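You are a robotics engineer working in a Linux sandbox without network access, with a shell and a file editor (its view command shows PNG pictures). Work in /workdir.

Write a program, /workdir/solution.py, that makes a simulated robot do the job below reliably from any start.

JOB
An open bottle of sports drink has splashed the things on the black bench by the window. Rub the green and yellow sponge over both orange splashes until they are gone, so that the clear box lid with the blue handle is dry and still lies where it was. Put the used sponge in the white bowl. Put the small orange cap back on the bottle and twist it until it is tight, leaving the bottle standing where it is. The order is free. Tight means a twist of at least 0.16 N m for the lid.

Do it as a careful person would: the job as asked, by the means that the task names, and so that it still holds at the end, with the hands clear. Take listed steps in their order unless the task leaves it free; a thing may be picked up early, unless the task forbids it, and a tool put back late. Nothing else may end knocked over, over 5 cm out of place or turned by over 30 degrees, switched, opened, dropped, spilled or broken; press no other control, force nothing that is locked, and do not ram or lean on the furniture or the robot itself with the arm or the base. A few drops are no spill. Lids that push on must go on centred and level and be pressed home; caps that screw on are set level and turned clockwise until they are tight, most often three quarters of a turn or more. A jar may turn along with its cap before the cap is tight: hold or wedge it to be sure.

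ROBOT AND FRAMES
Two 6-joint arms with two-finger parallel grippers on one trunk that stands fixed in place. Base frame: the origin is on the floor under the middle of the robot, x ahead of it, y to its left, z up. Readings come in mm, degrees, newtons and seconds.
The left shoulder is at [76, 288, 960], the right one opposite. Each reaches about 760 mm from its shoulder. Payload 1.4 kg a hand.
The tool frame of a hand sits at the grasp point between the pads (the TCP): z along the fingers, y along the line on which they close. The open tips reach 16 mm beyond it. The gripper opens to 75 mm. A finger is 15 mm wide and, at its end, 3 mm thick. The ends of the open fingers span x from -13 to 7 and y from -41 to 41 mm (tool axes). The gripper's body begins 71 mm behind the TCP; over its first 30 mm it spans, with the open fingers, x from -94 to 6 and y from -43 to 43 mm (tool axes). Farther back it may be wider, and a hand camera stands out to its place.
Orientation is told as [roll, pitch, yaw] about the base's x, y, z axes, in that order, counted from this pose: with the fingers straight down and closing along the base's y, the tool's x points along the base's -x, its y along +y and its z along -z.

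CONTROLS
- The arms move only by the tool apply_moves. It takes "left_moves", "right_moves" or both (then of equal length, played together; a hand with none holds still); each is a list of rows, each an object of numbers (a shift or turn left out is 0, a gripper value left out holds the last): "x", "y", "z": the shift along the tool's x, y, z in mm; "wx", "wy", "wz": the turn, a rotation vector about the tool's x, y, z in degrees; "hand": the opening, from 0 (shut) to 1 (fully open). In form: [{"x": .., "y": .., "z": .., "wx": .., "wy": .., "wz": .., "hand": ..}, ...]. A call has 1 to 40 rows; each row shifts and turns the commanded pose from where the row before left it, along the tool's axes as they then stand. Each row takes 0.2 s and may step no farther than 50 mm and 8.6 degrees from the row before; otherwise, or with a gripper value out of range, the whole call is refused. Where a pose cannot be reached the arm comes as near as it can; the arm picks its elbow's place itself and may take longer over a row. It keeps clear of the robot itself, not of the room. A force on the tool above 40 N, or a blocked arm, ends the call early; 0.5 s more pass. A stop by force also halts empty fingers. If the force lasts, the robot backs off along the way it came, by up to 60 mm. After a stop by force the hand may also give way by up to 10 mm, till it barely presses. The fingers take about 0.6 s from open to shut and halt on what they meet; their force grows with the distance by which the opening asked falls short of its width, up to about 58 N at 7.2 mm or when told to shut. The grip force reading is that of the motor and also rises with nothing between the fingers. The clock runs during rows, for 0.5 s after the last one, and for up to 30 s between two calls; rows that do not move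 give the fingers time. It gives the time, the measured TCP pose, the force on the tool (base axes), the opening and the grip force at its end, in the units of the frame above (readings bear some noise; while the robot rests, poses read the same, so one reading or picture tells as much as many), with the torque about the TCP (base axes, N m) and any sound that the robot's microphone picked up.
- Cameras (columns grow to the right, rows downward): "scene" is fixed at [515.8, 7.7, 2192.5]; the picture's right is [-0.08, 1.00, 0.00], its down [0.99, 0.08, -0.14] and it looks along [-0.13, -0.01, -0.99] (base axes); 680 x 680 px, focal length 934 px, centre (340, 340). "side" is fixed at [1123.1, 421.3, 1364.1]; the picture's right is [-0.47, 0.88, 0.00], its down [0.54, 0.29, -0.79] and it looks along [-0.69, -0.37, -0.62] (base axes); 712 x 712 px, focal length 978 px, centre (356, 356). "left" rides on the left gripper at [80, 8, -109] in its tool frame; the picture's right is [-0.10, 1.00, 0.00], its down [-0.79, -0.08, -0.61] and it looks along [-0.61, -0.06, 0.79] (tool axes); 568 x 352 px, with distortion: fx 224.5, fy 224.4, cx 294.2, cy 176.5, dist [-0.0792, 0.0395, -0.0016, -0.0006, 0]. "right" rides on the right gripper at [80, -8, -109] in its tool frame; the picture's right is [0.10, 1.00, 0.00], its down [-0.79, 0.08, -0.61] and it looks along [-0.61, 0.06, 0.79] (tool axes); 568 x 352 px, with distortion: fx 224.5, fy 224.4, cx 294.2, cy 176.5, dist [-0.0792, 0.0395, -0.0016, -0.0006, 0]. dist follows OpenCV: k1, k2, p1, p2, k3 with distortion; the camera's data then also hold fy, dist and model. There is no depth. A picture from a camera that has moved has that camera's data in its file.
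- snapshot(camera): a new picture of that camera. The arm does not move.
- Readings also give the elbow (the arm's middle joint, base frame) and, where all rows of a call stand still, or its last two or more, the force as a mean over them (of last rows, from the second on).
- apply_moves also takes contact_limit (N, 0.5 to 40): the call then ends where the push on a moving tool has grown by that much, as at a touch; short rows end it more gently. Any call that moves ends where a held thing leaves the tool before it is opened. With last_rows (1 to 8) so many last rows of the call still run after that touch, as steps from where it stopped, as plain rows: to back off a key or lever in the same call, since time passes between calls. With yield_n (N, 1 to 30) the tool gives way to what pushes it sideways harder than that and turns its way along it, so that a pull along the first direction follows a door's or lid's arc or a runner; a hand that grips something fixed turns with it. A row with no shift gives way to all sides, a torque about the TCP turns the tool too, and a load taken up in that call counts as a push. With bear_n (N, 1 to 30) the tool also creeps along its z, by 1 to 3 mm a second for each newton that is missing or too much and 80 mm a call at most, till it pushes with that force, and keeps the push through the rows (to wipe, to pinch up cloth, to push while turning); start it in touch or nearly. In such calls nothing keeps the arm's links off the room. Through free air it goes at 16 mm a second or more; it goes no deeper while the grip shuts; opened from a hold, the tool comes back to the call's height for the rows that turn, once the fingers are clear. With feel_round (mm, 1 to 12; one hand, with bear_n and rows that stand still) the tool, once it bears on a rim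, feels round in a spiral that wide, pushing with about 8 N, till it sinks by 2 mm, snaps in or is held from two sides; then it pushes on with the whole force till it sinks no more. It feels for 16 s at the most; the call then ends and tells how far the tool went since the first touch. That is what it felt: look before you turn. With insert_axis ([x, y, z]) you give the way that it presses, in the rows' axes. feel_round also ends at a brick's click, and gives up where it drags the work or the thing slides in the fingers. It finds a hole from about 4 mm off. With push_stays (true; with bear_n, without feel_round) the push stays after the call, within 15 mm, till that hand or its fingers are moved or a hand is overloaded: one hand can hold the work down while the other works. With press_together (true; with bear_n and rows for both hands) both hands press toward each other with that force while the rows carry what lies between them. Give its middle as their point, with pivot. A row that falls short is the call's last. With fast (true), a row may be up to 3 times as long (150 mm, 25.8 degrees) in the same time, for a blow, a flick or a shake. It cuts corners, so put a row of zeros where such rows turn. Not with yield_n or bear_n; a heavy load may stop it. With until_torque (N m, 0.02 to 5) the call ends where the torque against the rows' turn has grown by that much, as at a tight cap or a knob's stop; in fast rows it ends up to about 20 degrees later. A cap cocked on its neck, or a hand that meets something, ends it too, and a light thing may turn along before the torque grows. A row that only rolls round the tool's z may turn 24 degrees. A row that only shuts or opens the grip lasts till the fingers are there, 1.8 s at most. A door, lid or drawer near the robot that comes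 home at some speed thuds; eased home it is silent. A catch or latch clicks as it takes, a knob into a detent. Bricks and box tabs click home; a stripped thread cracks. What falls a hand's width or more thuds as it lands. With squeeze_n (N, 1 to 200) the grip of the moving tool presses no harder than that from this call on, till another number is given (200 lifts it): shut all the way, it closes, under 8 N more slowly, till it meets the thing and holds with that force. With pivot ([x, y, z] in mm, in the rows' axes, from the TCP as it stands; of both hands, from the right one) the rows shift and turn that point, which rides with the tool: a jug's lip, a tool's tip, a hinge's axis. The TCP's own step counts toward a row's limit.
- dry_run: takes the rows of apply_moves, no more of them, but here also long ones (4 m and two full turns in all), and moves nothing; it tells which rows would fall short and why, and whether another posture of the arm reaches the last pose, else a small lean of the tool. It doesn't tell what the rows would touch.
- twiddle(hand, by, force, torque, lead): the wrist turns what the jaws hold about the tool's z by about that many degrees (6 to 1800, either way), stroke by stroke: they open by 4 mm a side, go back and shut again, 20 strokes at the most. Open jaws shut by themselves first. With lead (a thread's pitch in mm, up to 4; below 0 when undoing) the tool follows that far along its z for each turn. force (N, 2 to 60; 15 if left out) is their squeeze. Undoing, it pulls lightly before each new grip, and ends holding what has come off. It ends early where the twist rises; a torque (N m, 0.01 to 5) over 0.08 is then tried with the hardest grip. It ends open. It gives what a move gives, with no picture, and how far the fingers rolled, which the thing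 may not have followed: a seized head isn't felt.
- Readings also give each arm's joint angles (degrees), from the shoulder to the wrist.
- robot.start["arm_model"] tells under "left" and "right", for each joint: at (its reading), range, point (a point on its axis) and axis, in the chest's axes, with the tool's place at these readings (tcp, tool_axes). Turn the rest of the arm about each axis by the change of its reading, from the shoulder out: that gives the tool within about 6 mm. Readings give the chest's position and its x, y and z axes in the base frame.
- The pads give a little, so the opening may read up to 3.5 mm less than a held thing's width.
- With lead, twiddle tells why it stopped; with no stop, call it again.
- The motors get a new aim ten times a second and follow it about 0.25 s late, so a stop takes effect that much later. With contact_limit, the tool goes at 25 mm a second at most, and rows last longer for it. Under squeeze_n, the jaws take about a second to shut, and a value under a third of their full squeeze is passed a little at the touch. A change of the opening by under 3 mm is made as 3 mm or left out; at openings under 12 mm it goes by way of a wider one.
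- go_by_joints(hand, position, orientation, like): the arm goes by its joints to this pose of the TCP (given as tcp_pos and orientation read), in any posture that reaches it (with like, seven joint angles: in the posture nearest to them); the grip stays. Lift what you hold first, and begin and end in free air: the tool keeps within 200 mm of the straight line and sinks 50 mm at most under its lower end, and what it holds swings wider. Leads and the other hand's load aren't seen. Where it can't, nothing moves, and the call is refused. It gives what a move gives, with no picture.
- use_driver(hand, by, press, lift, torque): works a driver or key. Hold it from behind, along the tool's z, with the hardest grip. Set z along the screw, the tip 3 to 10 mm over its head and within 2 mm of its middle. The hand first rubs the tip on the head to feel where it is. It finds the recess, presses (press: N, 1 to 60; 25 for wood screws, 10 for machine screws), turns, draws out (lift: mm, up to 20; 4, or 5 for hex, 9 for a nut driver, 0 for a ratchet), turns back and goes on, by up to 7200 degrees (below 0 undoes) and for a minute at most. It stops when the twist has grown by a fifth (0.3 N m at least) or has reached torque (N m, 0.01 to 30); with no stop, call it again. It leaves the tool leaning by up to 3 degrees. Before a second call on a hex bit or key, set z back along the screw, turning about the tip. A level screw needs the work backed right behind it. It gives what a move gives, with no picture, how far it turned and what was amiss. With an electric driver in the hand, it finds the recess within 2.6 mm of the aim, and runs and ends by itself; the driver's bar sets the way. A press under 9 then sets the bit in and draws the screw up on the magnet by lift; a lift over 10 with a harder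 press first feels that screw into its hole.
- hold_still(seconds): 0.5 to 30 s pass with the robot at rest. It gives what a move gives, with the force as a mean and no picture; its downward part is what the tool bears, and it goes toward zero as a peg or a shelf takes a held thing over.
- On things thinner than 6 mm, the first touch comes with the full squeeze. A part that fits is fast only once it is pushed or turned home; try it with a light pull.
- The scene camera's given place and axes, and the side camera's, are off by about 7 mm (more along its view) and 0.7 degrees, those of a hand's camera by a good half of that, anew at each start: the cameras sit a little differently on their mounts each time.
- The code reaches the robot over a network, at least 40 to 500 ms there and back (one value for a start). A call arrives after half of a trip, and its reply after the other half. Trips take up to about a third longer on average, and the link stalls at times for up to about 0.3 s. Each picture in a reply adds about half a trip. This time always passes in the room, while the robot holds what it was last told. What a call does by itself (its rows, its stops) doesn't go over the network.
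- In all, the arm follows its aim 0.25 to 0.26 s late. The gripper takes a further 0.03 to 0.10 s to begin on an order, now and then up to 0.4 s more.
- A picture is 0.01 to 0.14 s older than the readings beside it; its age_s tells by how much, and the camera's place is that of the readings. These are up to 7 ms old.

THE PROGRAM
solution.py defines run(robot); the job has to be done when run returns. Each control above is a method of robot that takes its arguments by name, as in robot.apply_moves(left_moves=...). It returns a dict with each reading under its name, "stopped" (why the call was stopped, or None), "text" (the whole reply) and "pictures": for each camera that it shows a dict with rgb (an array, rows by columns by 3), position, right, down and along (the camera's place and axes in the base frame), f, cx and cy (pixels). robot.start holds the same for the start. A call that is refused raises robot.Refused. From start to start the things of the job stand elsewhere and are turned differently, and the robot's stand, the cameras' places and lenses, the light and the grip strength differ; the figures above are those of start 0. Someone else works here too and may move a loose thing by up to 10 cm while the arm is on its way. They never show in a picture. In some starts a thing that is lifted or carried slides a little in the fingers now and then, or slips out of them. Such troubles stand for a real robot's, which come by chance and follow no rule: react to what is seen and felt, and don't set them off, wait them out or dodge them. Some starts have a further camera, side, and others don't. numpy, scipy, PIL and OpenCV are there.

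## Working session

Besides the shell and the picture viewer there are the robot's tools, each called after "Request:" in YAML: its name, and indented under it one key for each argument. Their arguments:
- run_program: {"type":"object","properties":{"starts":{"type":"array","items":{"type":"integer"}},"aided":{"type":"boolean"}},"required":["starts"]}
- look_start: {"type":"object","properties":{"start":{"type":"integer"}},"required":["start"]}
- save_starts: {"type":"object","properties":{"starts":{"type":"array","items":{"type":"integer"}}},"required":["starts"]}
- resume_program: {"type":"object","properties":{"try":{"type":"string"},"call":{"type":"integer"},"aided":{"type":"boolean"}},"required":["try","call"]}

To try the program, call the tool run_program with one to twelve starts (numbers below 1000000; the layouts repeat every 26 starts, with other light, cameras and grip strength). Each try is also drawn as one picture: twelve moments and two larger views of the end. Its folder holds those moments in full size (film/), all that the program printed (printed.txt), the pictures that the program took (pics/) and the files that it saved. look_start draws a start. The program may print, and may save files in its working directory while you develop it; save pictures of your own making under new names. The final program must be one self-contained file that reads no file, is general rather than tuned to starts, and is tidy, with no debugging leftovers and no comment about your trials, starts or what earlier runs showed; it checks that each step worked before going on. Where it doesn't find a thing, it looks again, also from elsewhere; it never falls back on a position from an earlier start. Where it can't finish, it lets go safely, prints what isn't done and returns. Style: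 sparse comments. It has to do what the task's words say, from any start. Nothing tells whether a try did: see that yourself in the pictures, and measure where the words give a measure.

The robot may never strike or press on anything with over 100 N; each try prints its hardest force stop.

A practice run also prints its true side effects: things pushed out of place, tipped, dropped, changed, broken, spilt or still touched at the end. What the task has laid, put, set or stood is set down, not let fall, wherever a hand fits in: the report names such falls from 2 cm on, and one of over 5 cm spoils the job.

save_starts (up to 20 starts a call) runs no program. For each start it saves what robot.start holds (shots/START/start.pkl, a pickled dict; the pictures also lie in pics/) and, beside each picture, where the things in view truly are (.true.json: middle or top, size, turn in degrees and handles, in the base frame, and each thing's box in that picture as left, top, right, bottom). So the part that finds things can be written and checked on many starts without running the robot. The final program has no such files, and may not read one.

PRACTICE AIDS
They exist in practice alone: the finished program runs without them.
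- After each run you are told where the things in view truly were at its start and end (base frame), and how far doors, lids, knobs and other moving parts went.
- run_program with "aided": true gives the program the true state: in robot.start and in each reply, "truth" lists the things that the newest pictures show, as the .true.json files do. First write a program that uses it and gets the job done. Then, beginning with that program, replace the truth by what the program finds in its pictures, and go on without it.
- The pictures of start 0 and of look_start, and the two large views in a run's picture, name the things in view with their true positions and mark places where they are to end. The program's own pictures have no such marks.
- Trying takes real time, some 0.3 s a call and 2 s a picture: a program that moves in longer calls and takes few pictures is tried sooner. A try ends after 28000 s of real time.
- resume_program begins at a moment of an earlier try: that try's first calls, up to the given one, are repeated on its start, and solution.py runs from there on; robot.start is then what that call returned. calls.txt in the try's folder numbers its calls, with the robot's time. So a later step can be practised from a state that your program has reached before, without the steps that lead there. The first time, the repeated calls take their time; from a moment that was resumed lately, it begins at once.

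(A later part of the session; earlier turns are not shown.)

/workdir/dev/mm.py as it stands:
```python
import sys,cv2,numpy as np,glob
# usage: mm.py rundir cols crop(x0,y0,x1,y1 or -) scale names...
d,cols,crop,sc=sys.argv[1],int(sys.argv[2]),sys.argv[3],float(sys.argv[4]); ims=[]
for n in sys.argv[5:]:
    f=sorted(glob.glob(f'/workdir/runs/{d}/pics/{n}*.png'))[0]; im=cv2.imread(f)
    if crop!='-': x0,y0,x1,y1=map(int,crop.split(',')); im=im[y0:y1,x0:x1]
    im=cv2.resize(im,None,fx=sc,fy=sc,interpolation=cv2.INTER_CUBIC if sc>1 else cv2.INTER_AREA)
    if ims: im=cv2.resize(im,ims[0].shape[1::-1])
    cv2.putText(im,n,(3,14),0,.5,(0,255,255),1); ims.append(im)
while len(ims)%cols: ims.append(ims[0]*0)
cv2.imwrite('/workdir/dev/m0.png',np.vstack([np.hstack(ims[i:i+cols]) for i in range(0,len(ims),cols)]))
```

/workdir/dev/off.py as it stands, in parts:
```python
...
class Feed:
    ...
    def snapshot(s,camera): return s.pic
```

```bash
cd /workdir; grep -n "WET\|tone\|TROUBLE\|stroke\|NEW\|grasp" runs/026_start0/log.txt | head -50 | cut -c1-200; echo; tail -42 runs/026_start18/log.txt | head -5 >/dev/null;  grep -v "pred\|cand" runs/026_start18/log.txt | sed -n '/^grasp/,/TROUBLE/p' | cut -c1-250
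```

```text
14:  NEW PLACE bowl [447. -68. 450.]
16:  NEW PLACE sponge [396.  91. 464.]
19:  NEW PLACE cap [ 538. -218.  441.]
21:  NEW PLACE bottle [ 407. -256.  449.]
50:  NEW PLACE lid [475. 336. 429.]
76:   tone [0.26 1.   1.03 1.03] 0.79
82:   tone [0.04 1.01 1.03 1.04] 0.83
83:WET 1134 0.92 (array([ -62., -132.,   13.]), array([ 94., -32.,  13.])) [-100.0, np.float64(-108.0)]
84:grasp left [10. 20.  0.] 20 16
94:  NEW PLACE cap [ 528. -202.  439.]
97:TROUBLE things are not where they were
116:grasp left [ 9. 20.  0.] 20 17
171:  stroke -100.0 55.0 3.1 [-58.9   2.8   2.1]
188:  stroke -108.0 55.0 2.0 [-57.1   2.5   1.7]
203:  stroke -100.0 55.0 3.9 [-61.9   3.    3. ]
216:  stroke -108.0 55.0 4.5 [-61.    2.9   2.9]
223:   tone [0.02 0.03 0.06 0.09] 0.55
229:   tone [0.02 0.03 0.05 0.08] 0.64
230:WET 205 0.77 (array([  32., -114.,   13.]), array([ 94., -32.,  13.])) [-100.0, -100.0]
242:  stroke -100.0 55.0 2.9 [-55.9   1.5   2.8]
255:  stroke -100.0 55.0 5.2 [-58.2   2.    3.5]
270:  stroke -100.0 55.0 4.6 [-58.8   1.5   3.1]
283:  stroke -100.0 55.0 3.8 [-56.1   1.4   3.5]
290:   tone [0.02 0.03 0.05 0.08] 0.55
296:   tone [0.02 0.03 0.05 0.08] 0.65
297:WET 205 0.77 (array([  32., -114.,   13.]), array([ 94., -32.,  13.])) [-100.0, -100.0]
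309:  stroke -100.0 55.0 5.0 [-58.8   0.5   4. ]
324:  stroke -100.0 55.0 5.1 [-56.8   0.3   3.7]
337:  stroke -100.0 55.0 4.8 [-56.9   0.8   3.8]
350:  stroke -100.0 55.0 4.5 [-55.4   0.3   3.6]
357:   tone [0.02 0.03 0.06 0.09] 0.55
363:   tone [0.02 0.03 0.05 0.08] 0.65
364:WET 204 0.77 (array([  32., -112.,   13.]), array([ 94., -32.,  13.])) [-100.0, -100.0]
378:  stroke -100.0 55.0 5.1 [-58.1   1.    4.2]
393:  stroke -100.0 55.0 5.3 [-59.2   1.1   4.5]
406:  stroke -100.0 55.0 5.9 [-60.9   1.6   4.6]
419:  stroke -100.0 55.0 5.7 [-60.2   1.8   4.7]
426:   tone [0.02 0.03 0.06 0.09] 0.56
432:   tone [0.02 0.03 0.05 0.07] 0.66
433:WET 204 0.78 (array([  32., -112.,   13.]), array([ 94., -32.,  13.])) [-100.0, -100.0]
445:  stroke -100.0 55.0 6.5 [-62.1   1.    5.1]
458:  stroke -100.0 55.0 6.7 [-63.1   0.8   4.9]
471:  stroke -100.0 55.0 6.8 [-63.4   1.    5.3]
482:  stroke -100.0 55.0 6.3 [-62.9   0.6   5.3]
489:   tone [0.02 0.03 0.06 0.09] 0.56
495:   tone [0.02 0.03 0.05 0.06] 0.66
496:WET 204 0.78 (array([  32., -112.,   13.]), array([ 94., -32.,  13.])) [-100.0, -100.0]
497:TROUBLE the splashes do not come off
526:  stroke -100.0 55.0 6.9 [-66.8   0.9   5.7]
537:  stroke -100.0 55.0 6.6 [-64.3   0.9   5.6]

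grasp left [286.  40. -12.] 20 16
#24  l 7  t41 [507.1 241 770.1] [0.4 -2 12.4] F [-4.9 0.6 -1.5] M [-0.04 -0.04 -0.05] op 74.8 0.0  (392,75,456) (470,330,447,90,0) (537,-63,463,87,0) 
#25  l 23  t46 [389.8 91.3 774.4] [5.1 -40.5 -78.4] F [3.2 -0.6 -2.2] M [0.08 0.04 0.05] op 74.8 0.0  (392,75,456) (470,330,447,90,0) (537,-63,463,87,0) 
#26  l 10  t49 [387.1 92.1 569.8] [5 -40.3 -78.8] F [-1.8 0.4 3.3] M [0.07 0.02 0.04] op 74.8 0.1  (392,75,456) (470,330,447,90,0) (537,-63,463,87,0) 
#27 snap left
#28  l 6  t51 [384.4 93.7 507.8] [4.9 -40 -78.6] F [-1.9 1.2 3.7] M [0.04 0.06 -0.02] op 74.8 0.1  (392,75,456) (470,330,447,90,0) (537,-63,463,87,0) 
#29 snap left
#30  l 12  t54 [385.7 94.3 466.4] [5 -40.4 -78.5] F [-1.4 0.5 4.3] M [0.04 -0.06 0.02] op 74.8 0.2  (392,75,456) (470,330,447,90,0) (537,-63,463,87,0) 
#31  l 3  t55 [378.5 96.5 461.6] [3.8 -39.7 -78] F [-2 0.9 4.1] M [0.03 -0.12 0.08] op 74.8 0.1  (392,75,456) (470,330,447,90,0) (537,-63,463,87,0) 
   feel [-5.9  2.9 -3.6]
#32  l 3  t56 [378.5 97.1 461.4] [3.7 -39.7 -77.7] F [-4.5 1.4 12.6] M [0.17 -0.34 0.17] op 74.4 0.0  (392,75,456) (470,330,447,90,0) (537,-63,463,87,0) 
   feel [-5.9  3.4 -3.8]
#33 snap left
  pick 0.91 [ 0.   0.  -0.2 -2.9 12.2 -1.7]
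#34  l 9  t59 [380.2 106.5 473.5] [4.6 -39.7 -78.3] F [0.5 -1.7 -3.4] M [0.05 0.05 0.07] op 74.8 0.0  (390,76,456) (470,330,447,90,0) (537,-63,463,87,0) 
#35  l 2  t60 [383.8 105 473.3] [5.4 -40.1 -79.1] F [-1.1 -1.2 3.7] M [0.04 0 0.07] op 74.8 0.0  (392,75,456) (470,330,447,90,0) (537,-63,463,87,0) 
#36  l 2  t61 [381.5 107 472.9] [4.8 -40 -78.5] F [-1 -0.5 3.4] M [0.03 -0.1 0.04] op 74.8 0.0  (392,75,456) (470,330,447,90,0) (537,-63,463,87,0) 
#37  l 2  t62 [381.9 105.5 472.9] [4.9 -40.2 -78.7] F [-0.6 0.4 2.4] M [0.06 0.04 0.02] op 74.8 0.0  (392,75,456) (470,330,447,90,0) (537,-63,463,87,0) 
#38  l 1 {'squeeze_n': 15.0} t66 [382.4 104.7 473.3] [5 -40.4 -78.7] F [1.2 0.9 3.6] M [-0.02 0.08 -0.07] op 29.2 9.0  (395,75,456) (470,330,447,90,0) (537,-63,463,87,0) 
  grip [-0.3  0.   0. ] 29.2
#39  l 6  t68 [379.2 106.9 492.4] [4.6 -40.1 -78.5] F [0.4 -0.2 -3.6] M [0.02 0.01 0.02] op 26.6 8.9  (391,76,470) (470,330,447,90,0) (537,-63,463,87,0) 
#40  l 13  t71 [382.9 105.6 778.4] [5.7 -40.6 -79.4] F [1.1 0.1 -3.5] M [0.01 -0.11 0.03] op 25.8 9.7  (393,74,756) (470,330,447,90,0) (537,-63,463,87,0) 
#41  l 18  t75 [447.9 228.6 778.6] [2.7 -42.7 -3.9] F [-2.9 0.9 1.7] M [-0.03 -0.07 -0.06] op 25.8 9.1  (489,229,755) (470,330,447,90,0) (537,-63,463,87,0) 
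#42  l 11  t79 [445.6 228.9 554.3] [2.8 -42.1 -3.6] F [0 -0.8 -0.4] M [-0.03 -0.03 0] op 0.0 38.8 STOP stopped in row 10 (left hand): the held thing left the tool; the commanded pose is now the measured one (396,230,500) (470,330,447,90,0) (537,-63,4
#43 go_by_joints l 0 {'hand': 'left', 'position': [445.6, 228.9, 554.3], 'orientation': [2.8, -42.1, -3.6], 'like': [13.7, 78.1, 0.0, 118.3, -57.7, 99.5, 7.6]} t79 [445.6 228.8 554.3] [2.8 -42.1 -3.6] F [0.5 -0.3 0.3] M [0.05 -0.02 0.03] op 0.0 38.3 
TROUBLE stopped in row 10 (left hand): the held thing left the tool; the commanded pose is now the measured one
```

```bash
cd /workdir; grep -v "pred\|cand" runs/026_start20/log.txt | head -32 | cut -c1-330; echo; grep -n "WET\|tone\|TROUBLE\|stroke\|NEW\|grasp\| lid " runs/026_start42/log.txt | head -50 | cut -c1-200; ls runs/026_start42/pics | grep png | tr '\n' ' '; ls runs/026_start0/pics | grep png | head -40| tr '\n' ' '; ls runs/026_start18/pics | grep png | tr '\n' ' '
```

```text
#1  r 7  t2 [328.9 -329.4 848.7] [-0.1 0.3 -0.1] F [-2.8 2.6 1.3] M [0 0.05 -0.06] op 74.9 0.0  (488,95,456) (519,-69,463,-177,0) 
#2  l 11  t5 [428.2 248.7 828.9] [0 -24.6 0.1] F [-1 -0.6 2.1] M [-0.01 0.05 -0.01] op 74.9 0.0  (488,95,456) (520,330,447,90,0) (519,-69,463,-177,0) 
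#3  l 1  t6 [428.2 248.8 828.9] [0 -24.6 0.1] F [-0.8 -0.6 2.3] M [-0.03 0.06 0.01] op 74.9 0.1  (488,95,456) (520,330,447,90,0) (519,-69,463,-177,0) 
#4 snap left
fingers left 74.9 0.92 23
#5  l 1  t8 [428 249.7 827.8] [-0.2 -24.4 0.3] F [-1.5 0.3 1.4] M [0.03 0.02 0.04] op 30.4 0.1  (488,95,456) (520,330,447,90,0) (519,-69,463,-177,0) 
#6 snap left
fingers left 30.4 1.0 28
#7  l 1  t10 [429.1 250.1 827.9] [-0.1 -24.7 0] F [-0.2 -0.7 0.1] M [-0.01 -0.01 0.06] op 74.9 0.1  (488,95,456) (520,330,447,90,0) (519,-69,463,-177,0) 
#8  l 12  t13 [400.5 150.3 799.8] [0.3 19.8 0.2] F [-6.1 2.4 1.1] M [0.01 -0.06 -0.01] op 74.9 0.1  (488,95,456) (520,330,447,90,0) (519,-69,463,-177,0) 
#9 snap left
  NEW PLACE bowl [508. -74. 439.]
  NEW PLACE sponge [479.  94. 457.]
  NEW PLACE cap [ 565. -206.  439.]
  NEW PLACE bottle [ 476. -283.  442.]
#10  l 18  t18 [398.4 151.1 809] [-0.1 0.4 -69.6] F [6.4 -3.4 -1.4] M [0.08 0.02 0.04] op 74.9 0.0  (488,95,456) (520,330,447,90,0) (519,-69,463,-177,0) 
#11 snap left
#12  l 27  t25 [401.8 150.2 810.2] [0 -0.5 50.3] F [3.8 -2 -0.7] M [0.03 0.06 -0.04] op 74.9 0.1  (488,95,456) (520,330,447,90,0) (519,-69,463,-177,0) 
#13 snap left
  NEW PLACE lid [527. 332. 430.]
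#14  l 14  t29 [421.8 230.9 772.4] [0.5 -9.7 -1.3] F [1 -0.8 1.5] M [0.01 0.04 0.03] op 74.9 0.1  (488,95,456) (520,330,447,90,0) (519,-69,463,-177,0) 
#15 snap left
#16 snap scene
#17  l 9  t33 [550.9 341 769.4] [0.5 0 -16.1] F [-4.2 -0.7 1.3] M [-0.02 -0.01 0.05] op 74.9 0.0  (488,95,456) (520,330,447,90,0) (519,-69,463,-177,0) 
#18  l 8  t35 [551.2 341.3 651.7] [0.6 -0.4 -16.5] F [0.4 -0.3 1.4] M [0 0.03 0.04] op 74.9 0.0  (488,95,456) (520,330,447,90,0) (519,-69,463,-177,0) ["left hand out of reach, approached as far as the arm can: row 6 (row 6: the arm can't take that pose from this posture; short by 14.0 mm and 0.0 degrees)"]
#19 go_by_joints l 0 {'hand': 'left', 'position': [551.2, 341.3, 651.7], 'orientation': [0.6, -0.4, -16.5], 'like': [-2.9, 96.4, 0.0, 16.1, 66.9, 90.5, -19.5]} t36 [551.8 340.5 653.6] [0.7 -0.5 -16.6] F [-0.3 -0.2 -0.4] M [0.01 -0.02 0.02] op 74.9 0.1  (488,95,456) (520,330,447,90,0) (519,-69,463,-177,0) 
TROUBLE left hand out of reach, approached as far as the arm can
#20  l 7  t39 [553.5 341.4 769.7] [0.7 -0.6 -16.5] F [-4.4 -0.4 1.6] M [0.03 -0.07 0.01] op 74.9 0.1  (488,95,456) (520,330,447,90,0) (519,-69,463,-177,0) 
#21  l 11  t42 [404.4 156.8 799.1] [-0.2 19.9 -1.3] F [5.6 -1.6 -1.2] M [0.02 -0.02 -0.09] op 74.9 0.1  (488,95,456) (520,330,447,90,0) (519,-69,463,-177,0) 
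#22 snap left
#23  l 18  t47 [406.8 153.4 802.4] [0.2 0.3 -71] F [2.7 -1.6 -1.1] M [0.05 0 0.04] op 74.9 0.0  (488,95,456) (520,330,447,90,0) (519,-69,463,-177,0) 
#24 snap left

14:  NEW PLACE bowl [ 436. -109.  443.]
16:  NEW PLACE sponge [394.  61. 460.]
19:  NEW PLACE cap [ 532. -245.  439.]
21:    cand lid 0.59 0.76 [476. 282.] False
22:    cand lid 0.58 0.18 [ 368. -117.] False
33:    cand lid 0.6 0.33 [452. 246.] False
34:    cand lid 0.48 0.18 [ 377. -105.] False
45:    cand lid 0.9 0.86 [461. 276.] False
46:    cand lid 0.43 0.21 [359. 144.] False
47:  NEW PLACE lid [466. 281. 429.]
53:    pred lid 0.87 65 75 [ 0.9  0.2  0.1  1.1  1.2 -4.7]
65:  NEW PLACE bottle [ 438. -358.  444.]
66:    pred lid 0.32 26 81 [-0.3 -0.9 -1.3 -4.6 -0.  -2.8]
67:    cand lid 0.93 0.79 [473. 279.] True
68:    cand lid 0.55 0.23 [ 359. -120.] False
72:    pred lid 0.81 56 69 [ 0.7  0.1 -0.   4.1 -1.1 -1. ]
73:   tone [0.26 1.02 1.05 1.05] 0.79
78:    pred lid 0.76 56 74 [ 0.4  0.  -0.   1.8 -1.9 -1.7]
79:   tone [0.05 1.02 1.05 1.05] 0.83
80:WET 1132 0.92 (array([ -62., -132.,   13.]), array([ 64., -72.,  13.])) [-100.0, np.float64(-108.0)]
81:grasp left [17. 30.  0.] 20 15
91:    pred lid 0.61 51 84 [-0.2 -1.9  0.6  1.8  2.6 -1.8]
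102:    pred lid 0.55 41 74 [ 0.5 -0.3  0.6  1.3  2.  -1.8]
103:    cand lid 0.66 0.56 [452. 273.] True
104:    cand lid 0.43 0.0 [341.  33.] False
124:    pred lid 0.4 16 16 [ 0.2 -0.3  0.3 -2.   1.1  0.9]
125:    cand lid 0.66 0.35 [458. 282.] True
126:    cand lid 0.48 0.12 [476. 186.] False
127:TROUBLE the lid is not where it was
135:    pred lid 0.9 47 52 [ 0.4  0.8 -0.1 -2.6 -2.9 -1.1]
145:    pred lid 0.75 30 32 [ 0.4  0.7 -0.3 -0.4 -0.8 -0.6]
150:    pred lid 0.38 15 15 [ 0.3 -0.3  0.4 -2.5  1.4  0.6]
151:    cand lid 0.65 0.38 [458. 282.] True
152:    cand lid 0.48 0.25 [476. 186.] False
153:TROUBLE the lid is not where it was
160:    pred lid 0.9 46 51 [ 0.5  0.6 -0.  -1.3 -1.9 -0.8]
170:    pred lid 0.75 30 32 [ 0.4  0.6 -0.2  0.8 -1.4 -0.2]
175:    pred lid 0.35 14 14 [-0.1 -0.1  0.2 -1.6  1.5 -0.5]
176:    cand lid 0.66 0.38 [458. 282.] True
177:    cand lid 0.48 0.12 [476. 186.] False
178:TROUBLE the lid is not where it was
185:    pred lid 0.9 46 51 [ 0.5  0.6  0.1 -1.3 -1.2 -0.7]
195:    pred lid 0.75 30 31 [ 0.3  0.5 -0.3  1.  -0.5  0.1]
200:    pred lid 0.33 13 13 [-0.1 -0.1  0.2 -1.5  1.4 -0.6]
201:    cand lid 0.64 0.35 [458. 282.] True
202:    cand lid 0.47 0.3 [476. 186.] False
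203:TROUBLE the lid is not where it was
000_left.png 000_right.png 000_scene.png 000_side.png 005_left.png 007_left.png 011_left.png 013_left.png 017_left.png 019_left.png 020_scene.png 023_left.png 028_left.png 034_left.png 036_left.png 041_left.png 055_left.png 059_left.png 062_left.png 067_left.png 071_left.png 074_left.png 079_left.png 083_left.png 085_left.png 090_left.png 095_left.png 099_scene.png 000_left.png 000_right.png 000_scene.png 000_side.png 005_left.png 007_left.png 011_left.png 013_left.png 016_left.png 018_left.png 019_scene.png 022_left.png 028_left.png 033_left.png 037_left.png 040_left.png 044_left.png 047_left.png 052_left.png 066_left.png 077_left.png 088_left.png 098_left.png 109_left.png 114_left.png 116_left.png 125_left.png 133_left.png 142_left.png 153_left.png 157_left.png 160_left.png 168_left.png 177_left.png 184_left.png 195_left.png 199_left.png 201_left.png 210_left.png 219_left.png 000_left.png 000_right.png 000_scene.png 000_side.png 005_left.png 007_left.png 011_left.png 013_left.png 016_left.png 018_left.png 019_scene.png 022_left.png 027_left.png 033_left.png 035_left.png 040_left.png 057_left.png 060_left.png 065_left.png 069_left.png 071_left.png 076_left.png 080_left.png 083_left.png 088_left.png 093_left.png 096_scene.png 
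```

```bash
cd /workdir; python dev/mm.py 026_start18 3 - 1 022 027 033 035 040 057 060 065 069; cp dev/m0.png dev/m1.png; python dev/mm.py 026_start0 3 - 1 022 028 066 114 116 ; python - <<'EOF'
import cv2,numpy as np
a=cv2.imread('/workdir/dev/m0.png'); a[352:,1136:]=cv2.imread('/workdir/runs/026_start42/pics/055_left.png'); cv2.imwrite('/workdir/dev/m0.png',a)
EOF
```

```text
(no output)
```

View /workdir/dev/m1.png

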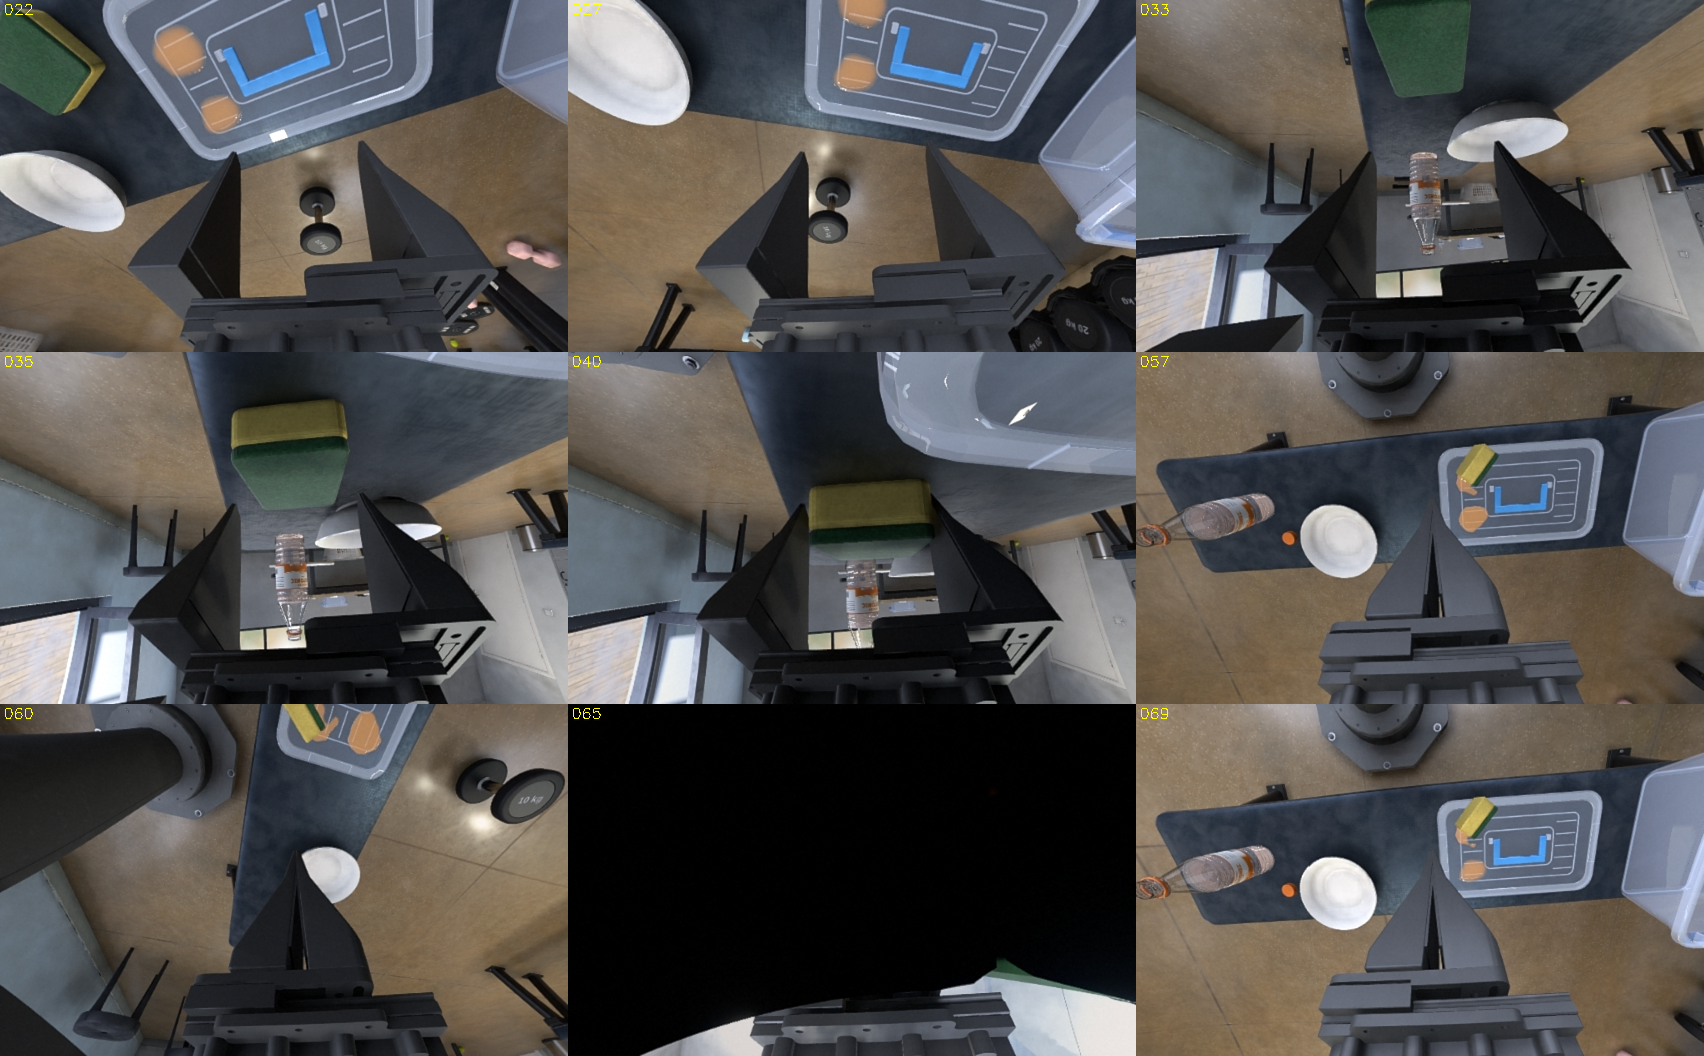

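View /workdir/dev/m0.png

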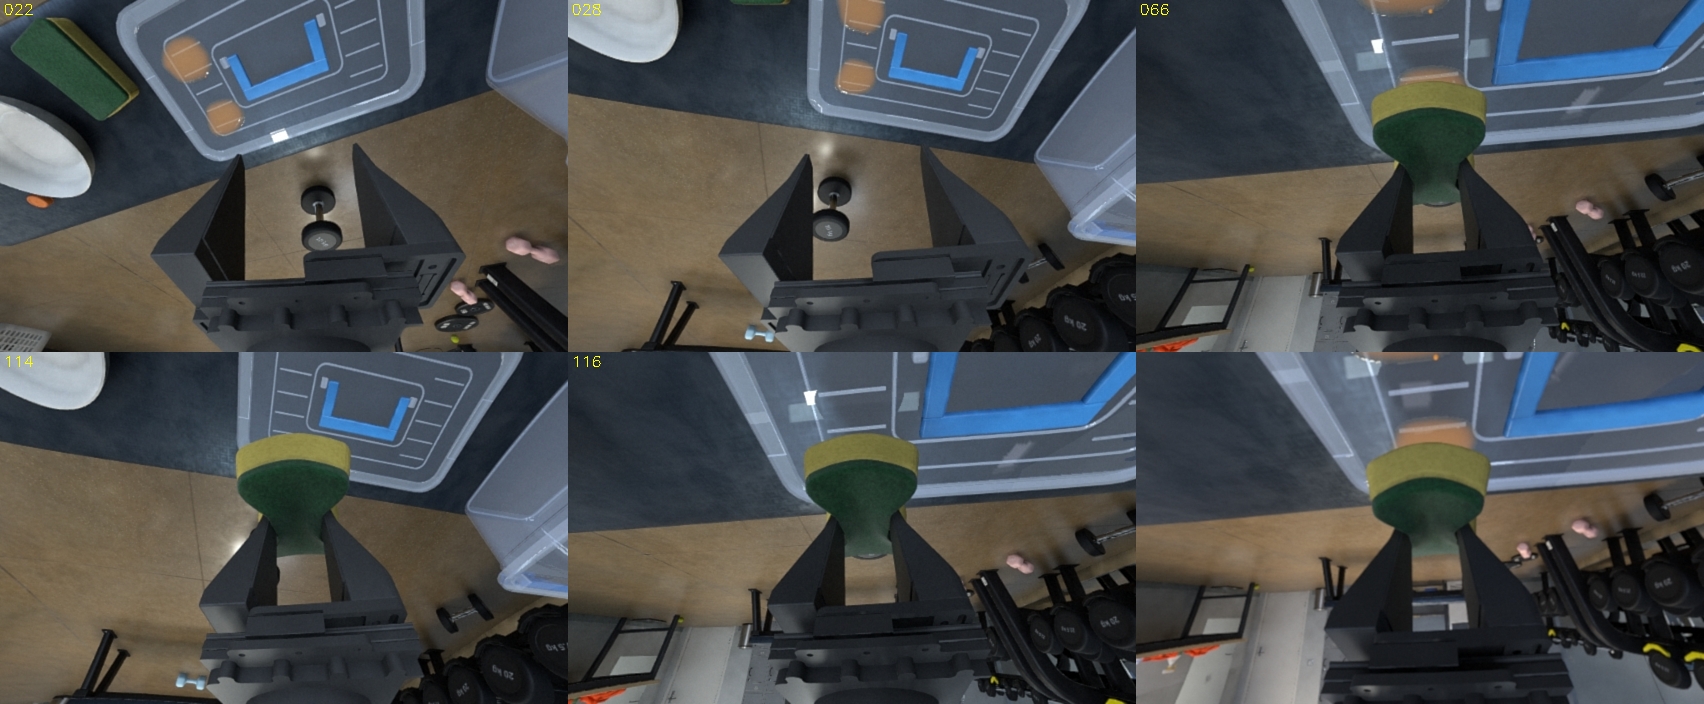

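```bash
cd /workdir; cat runs/026_start18/calls.txt | sed -n 38,46p | cut -c1-200; cat > dev/e18.py <<'EOF'
def run(robot):
    def show(r,tag):
        t={t['name']:t for t in r.get('truth') or []}.get('sponge')
        print(tag,r['time'],r['left_tcp_pos'],r['left_opening'],r['left_grasp_force'],t and t['centre'],t and t['top_z'],r['stopped'])
    show(robot.start,'start'); robot.snapshot(camera='left')
    show(robot.hold_still(seconds=10),'hold'); robot.snapshot(camera='left')
    for k in range(12):
        r=robot.apply_moves(left_moves=[dict(x=20*0.678,z=20*0.735)]); show(r,k); robot.snapshot(camera='left')
        if r['stopped']: break
EOF
cp dev/e18.py solution.py
```

```text
38 66.3 s apply_moves
39 68.1 s apply_moves
40 71.2 s apply_moves
41 75.4 s apply_moves
42 78.6 s apply_moves
43 79.4 s go_by_joints
44 82.2 s apply_moves
45 85.9 s apply_moves
46 86.0 s snapshot
```

Request:
resume_program:
  try: "026_start18"
  call: 41
  aided: true

```text
start 18: the program ran to its end; ended at 87 s after 5 calls; force stops 0; side effects: sponge on the floor; sponge was dropped, not set down; sponge was let fall 67 cm into its place; picture: runs/027_start18/film.png
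truly, at the start (base frame, mm): sponge middle [392.0, 75.0, 456.0]; plastic bowl middle [537.0, -63.0, 463.0], turned 87.0 degrees; orange sports drink bottle middle [450.0, -250.0, 546.0], turned 146.0 degrees
truly, at the end (base frame, mm): sponge middle [71.0, 302.0, 16.0]; plastic bowl middle [537.0, -63.0, 463.0], turned 87.0 degrees; orange sports drink bottle middle [450.0, -250.0, 546.0], turned 146.0 degrees; bench box carry handle middle [483.0, 330.0, 458.0], turned to -0.0 degrees (shut 0.0, open 92.0); box lid middle [470.0, 330.0, 447.0], turned 90.0 degrees; window bench middle [472.0, 187.0, 220.0], turned 90.0 degrees
truly, parts that move: bench box carry handle turns from 0 (shut) to 92 (open) degrees: -0 at the start, -0 to -0 on the way, -0 at the end; bench box left latch turns from 0 (shut) to 150 (open) degrees: 148 at the start, 148 to 148 on the way, 148 at the end
start 75.4 [447.9, 228.7, 778.4] 25.8 8.5 [489.0, 229.0, 755.0] 775.0 None
hold 86.1 [448.2, 230.8, 778.4] 0.0 38.6 [71.0, 302.0, 16.0] 32.0 None
0 87.3 [447.1, 230.8, 773.8] 0.0 38.1 [71.0, 302.0, 16.0] 32.0 stopped in row 1 (left hand): the held thing left the tool; the commanded pose is now the measured one
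```

```bash
cd /workdir; cat > dev/e18.py <<'EOF'
def run(robot):
    def show(r,tag):
        t={t['name']:t for t in r.get('truth') or []}.get('sponge')
        print(tag,r['time'],r['left_tcp_pos'],r['left_opening'],r['left_grasp_force'],t and t['centre'],t and t['top_z'],t and t['corners'][:2],r['stopped'])
    show(robot.start,'start'); robot.snapshot(camera='left')
    for k in range(24):
        r=robot.hold_still(seconds=0.5); show(r,k); robot.snapshot(camera='left')
        if r['left_opening']<5: break
EOF
cp dev/e18.py solution.py
```

```text
(no output)
```

Request:
resume_program:
  try: "026_start18"
  call: 41
  aided: true

```text
start 18: the program ran to its end; ended at 79 s after 7 calls; force stops 0; side effects: sponge on the floor; sponge was dropped, not set down; sponge was let fall 67 cm into its place; picture: runs/028_start18/film.png
truly, at the start (base frame, mm): sponge middle [392.0, 75.0, 456.0]; plastic bowl middle [537.0, -63.0, 463.0], turned 87.0 degrees; orange sports drink bottle middle [450.0, -250.0, 546.0], turned 146.0 degrees
truly, at the end (base frame, mm): sponge middle [71.0, 302.0, 16.0]; plastic bowl middle [537.0, -63.0, 463.0], turned 87.0 degrees; orange sports drink bottle middle [450.0, -250.0, 546.0], turned 146.0 degrees; bench box carry handle middle [483.0, 330.0, 458.0], turned to -0.0 degrees (shut 0.0, open 92.0); box lid middle [470.0, 330.0, 447.0], turned 90.0 degrees; window bench middle [472.0, 187.0, 220.0], turned 90.0 degrees
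truly, parts that move: bench box carry handle turns from 0 (shut) to 92 (open) degrees: -0 at the start, -0 to -0 on the way, -0 at the end
start 75.4 [447.9, 228.7, 778.4] 25.8 8.5 [489.0, 229.0, 755.0] 775.0 [[447.0, 253.0, 747.0], [446.0, 207.0, 750.0]] None
0 76.6 [448.2, 228.9, 778.6] 24.0 5.8 [491.0, 230.0, 758.0] 783.0 [[448.0, 254.0, 745.0], [447.0, 209.0, 748.0]] None
1 77.7 [448.6, 229.6, 778.7] 9.4 0.1 [189.0, 258.0, 336.0] 381.0 [[136.0, 242.0, 327.0], [220.0, 220.0, 362.0]] None
2 78.8 [448.0, 230.8, 778.4] 0.0 38.5 [71.0, 302.0, 16.0] 32.0 [[28.0, 333.0, 29.0], [59.0, 250.0, 29.0]] None
```

```bash
cd /workdir; cat > dev/e18.py <<'EOF'
import numpy as np
def run(robot):
    def show(r,tag):
        t={t['name']:t for t in r.get('truth') or []}.get('sponge')
        print(tag,r['left_tcp_pos'][2],r['left_opening'],r['left_grasp_force'],t and t['centre'],t and t['top_z'],r['stopped'] or '')
    up=lambda d:[dict(x=-0.643*d/3,z=-0.766*d/3)]*3+[{}]
    robot.snapshot(camera='left')
    for sq,op in ((200,50),(200,44),(5,0),(8,0),(200,38),(11,0)):
        show(robot.apply_moves(left_moves=[dict(hand=op/75)],squeeze_n=sq),f'grip {sq} {op}')
        show(robot.apply_moves(left_moves=up(24)),' up')
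        for k in range(2): show(robot.hold_still(seconds=20),' hold')
        robot.snapshot(camera='left')
        robot.apply_moves(left_moves=up(-24))
        show(robot.apply_moves(left_moves=[dict(hand=1)]),' open')
EOF
cp dev/e18.py solution.py
```

```text
(no output)
```

Request:
resume_program:
  try: "026_start18"
  call: 37
  aided: true

```text
start 18: the program ran to its end; ended at 344 s after 43 calls; force stops 0; side effects: sponge is still touched; picture: runs/029_start18/film.png
truly, at the start (base frame, mm): sponge middle [392.0, 75.0, 456.0]; plastic bowl middle [537.0, -63.0, 463.0], turned 87.0 degrees; orange sports drink bottle middle [450.0, -250.0, 546.0], turned 146.0 degrees
truly, at the end (base frame, mm): sponge middle [421.0, 77.0, 472.0]; plastic bowl middle [537.0, -63.0, 463.0], turned 87.0 degrees; orange sports drink bottle middle [450.0, -250.0, 546.0], turned 146.0 degrees; window bench middle [472.0, 187.0, 220.0], turned 90.0 degrees; box lid middle [470.0, 330.0, 447.0], turned 90.0 degrees; bench box carry handle middle [483.0, 330.0, 458.0], turned to -0.0 degrees (shut 0.0, open 92.0); lid middle [530.0, -200.0, 447.0], turned 90.0 degrees
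truly, parts that move: bench box carry handle turns from 0 (shut) to 92 (open) degrees: -0 at the start, -0 to -0 on the way, -0 at the end; bench box left latch turns from 0 (shut) to 150 (open) degrees: 148 at the start, 148 to 148 on the way, 148 at the end
grip 200 50 472.6 50.6 3.7 [395.0, 75.0, 456.0] 472.0 
 up 489.8 50.4 3.1 [387.0, 77.0, 471.0] 488.0 
 hold 490.3 50.4 3.1 [387.0, 77.0, 471.0] 489.0 
 hold 490.8 50.4 2.7 [388.0, 77.0, 472.0] 489.0 
 open 473.5 74.6 0.0 [397.0, 73.0, 456.0] 472.0 
grip 200 44 473.4 44.4 4.0 [397.0, 73.0, 456.0] 472.0 
 up 489.4 44.4 4.1 [386.0, 77.0, 468.0] 487.0 
 hold 490.0 44.4 4.1 [386.0, 77.0, 469.0] 487.0 
 hold 490.6 44.4 3.8 [387.0, 77.0, 469.0] 488.0 
 open 475.4 75.0 0.1 [397.0, 73.0, 456.0] 472.0 
grip 5 0 474.9 50.8 3.4 [397.0, 73.0, 456.0] 472.0 
 up 490.4 47.2 2.7 [387.0, 77.0, 467.0] 486.0 
 hold 490.9 47.2 3.3 [387.0, 77.0, 468.0] 487.0 
 hold 491.2 47.2 3.1 [388.0, 76.0, 468.0] 487.0 
 open 474.8 75.0 0.0 [398.0, 72.0, 456.0] 472.0 
grip 8 0 472.6 42.4 5.0 [397.0, 72.0, 456.0] 472.0 
 up 489.7 36.4 4.9 [387.0, 75.0, 469.0] 488.0 
 hold 490.4 36.4 4.7 [387.0, 74.0, 470.0] 489.0 
 hold 490.9 36.4 5.3 [388.0, 74.0, 470.0] 489.0 
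 open 475.6 75.0 0.1 [398.0, 70.0, 456.0] 472.0 
grip 200 38 473.9 39.0 5.2 [398.0, 70.0, 456.0] 472.0 
 up 490.9 38.8 4.2 [387.0, 73.0, 469.0] 487.0 
 hold 491.3 38.8 3.5 [388.0, 73.0, 469.0] 488.0 
 hold 491.9 38.8 3.7 [388.0, 72.0, 470.0] 488.0 
 open 473.5 74.8 0.1 [400.0, 68.0, 456.0] 472.0 
grip 11 0 473.1 30.4 6.9 [399.0, 68.0, 456.0] 473.0 
 up 490.5 25.2 7.1 [388.0, 70.0, 471.0] 490.0 
 hold 490.8 8.0 7.4 [396.0, 71.0, 468.0] 499.0 
 hold 491.2 8.0 7.4 [397.0, 70.0, 468.0] 499.0 
 open 472.6 74.8 0.0 [420.0, 77.0, 472.0] 519.0
```

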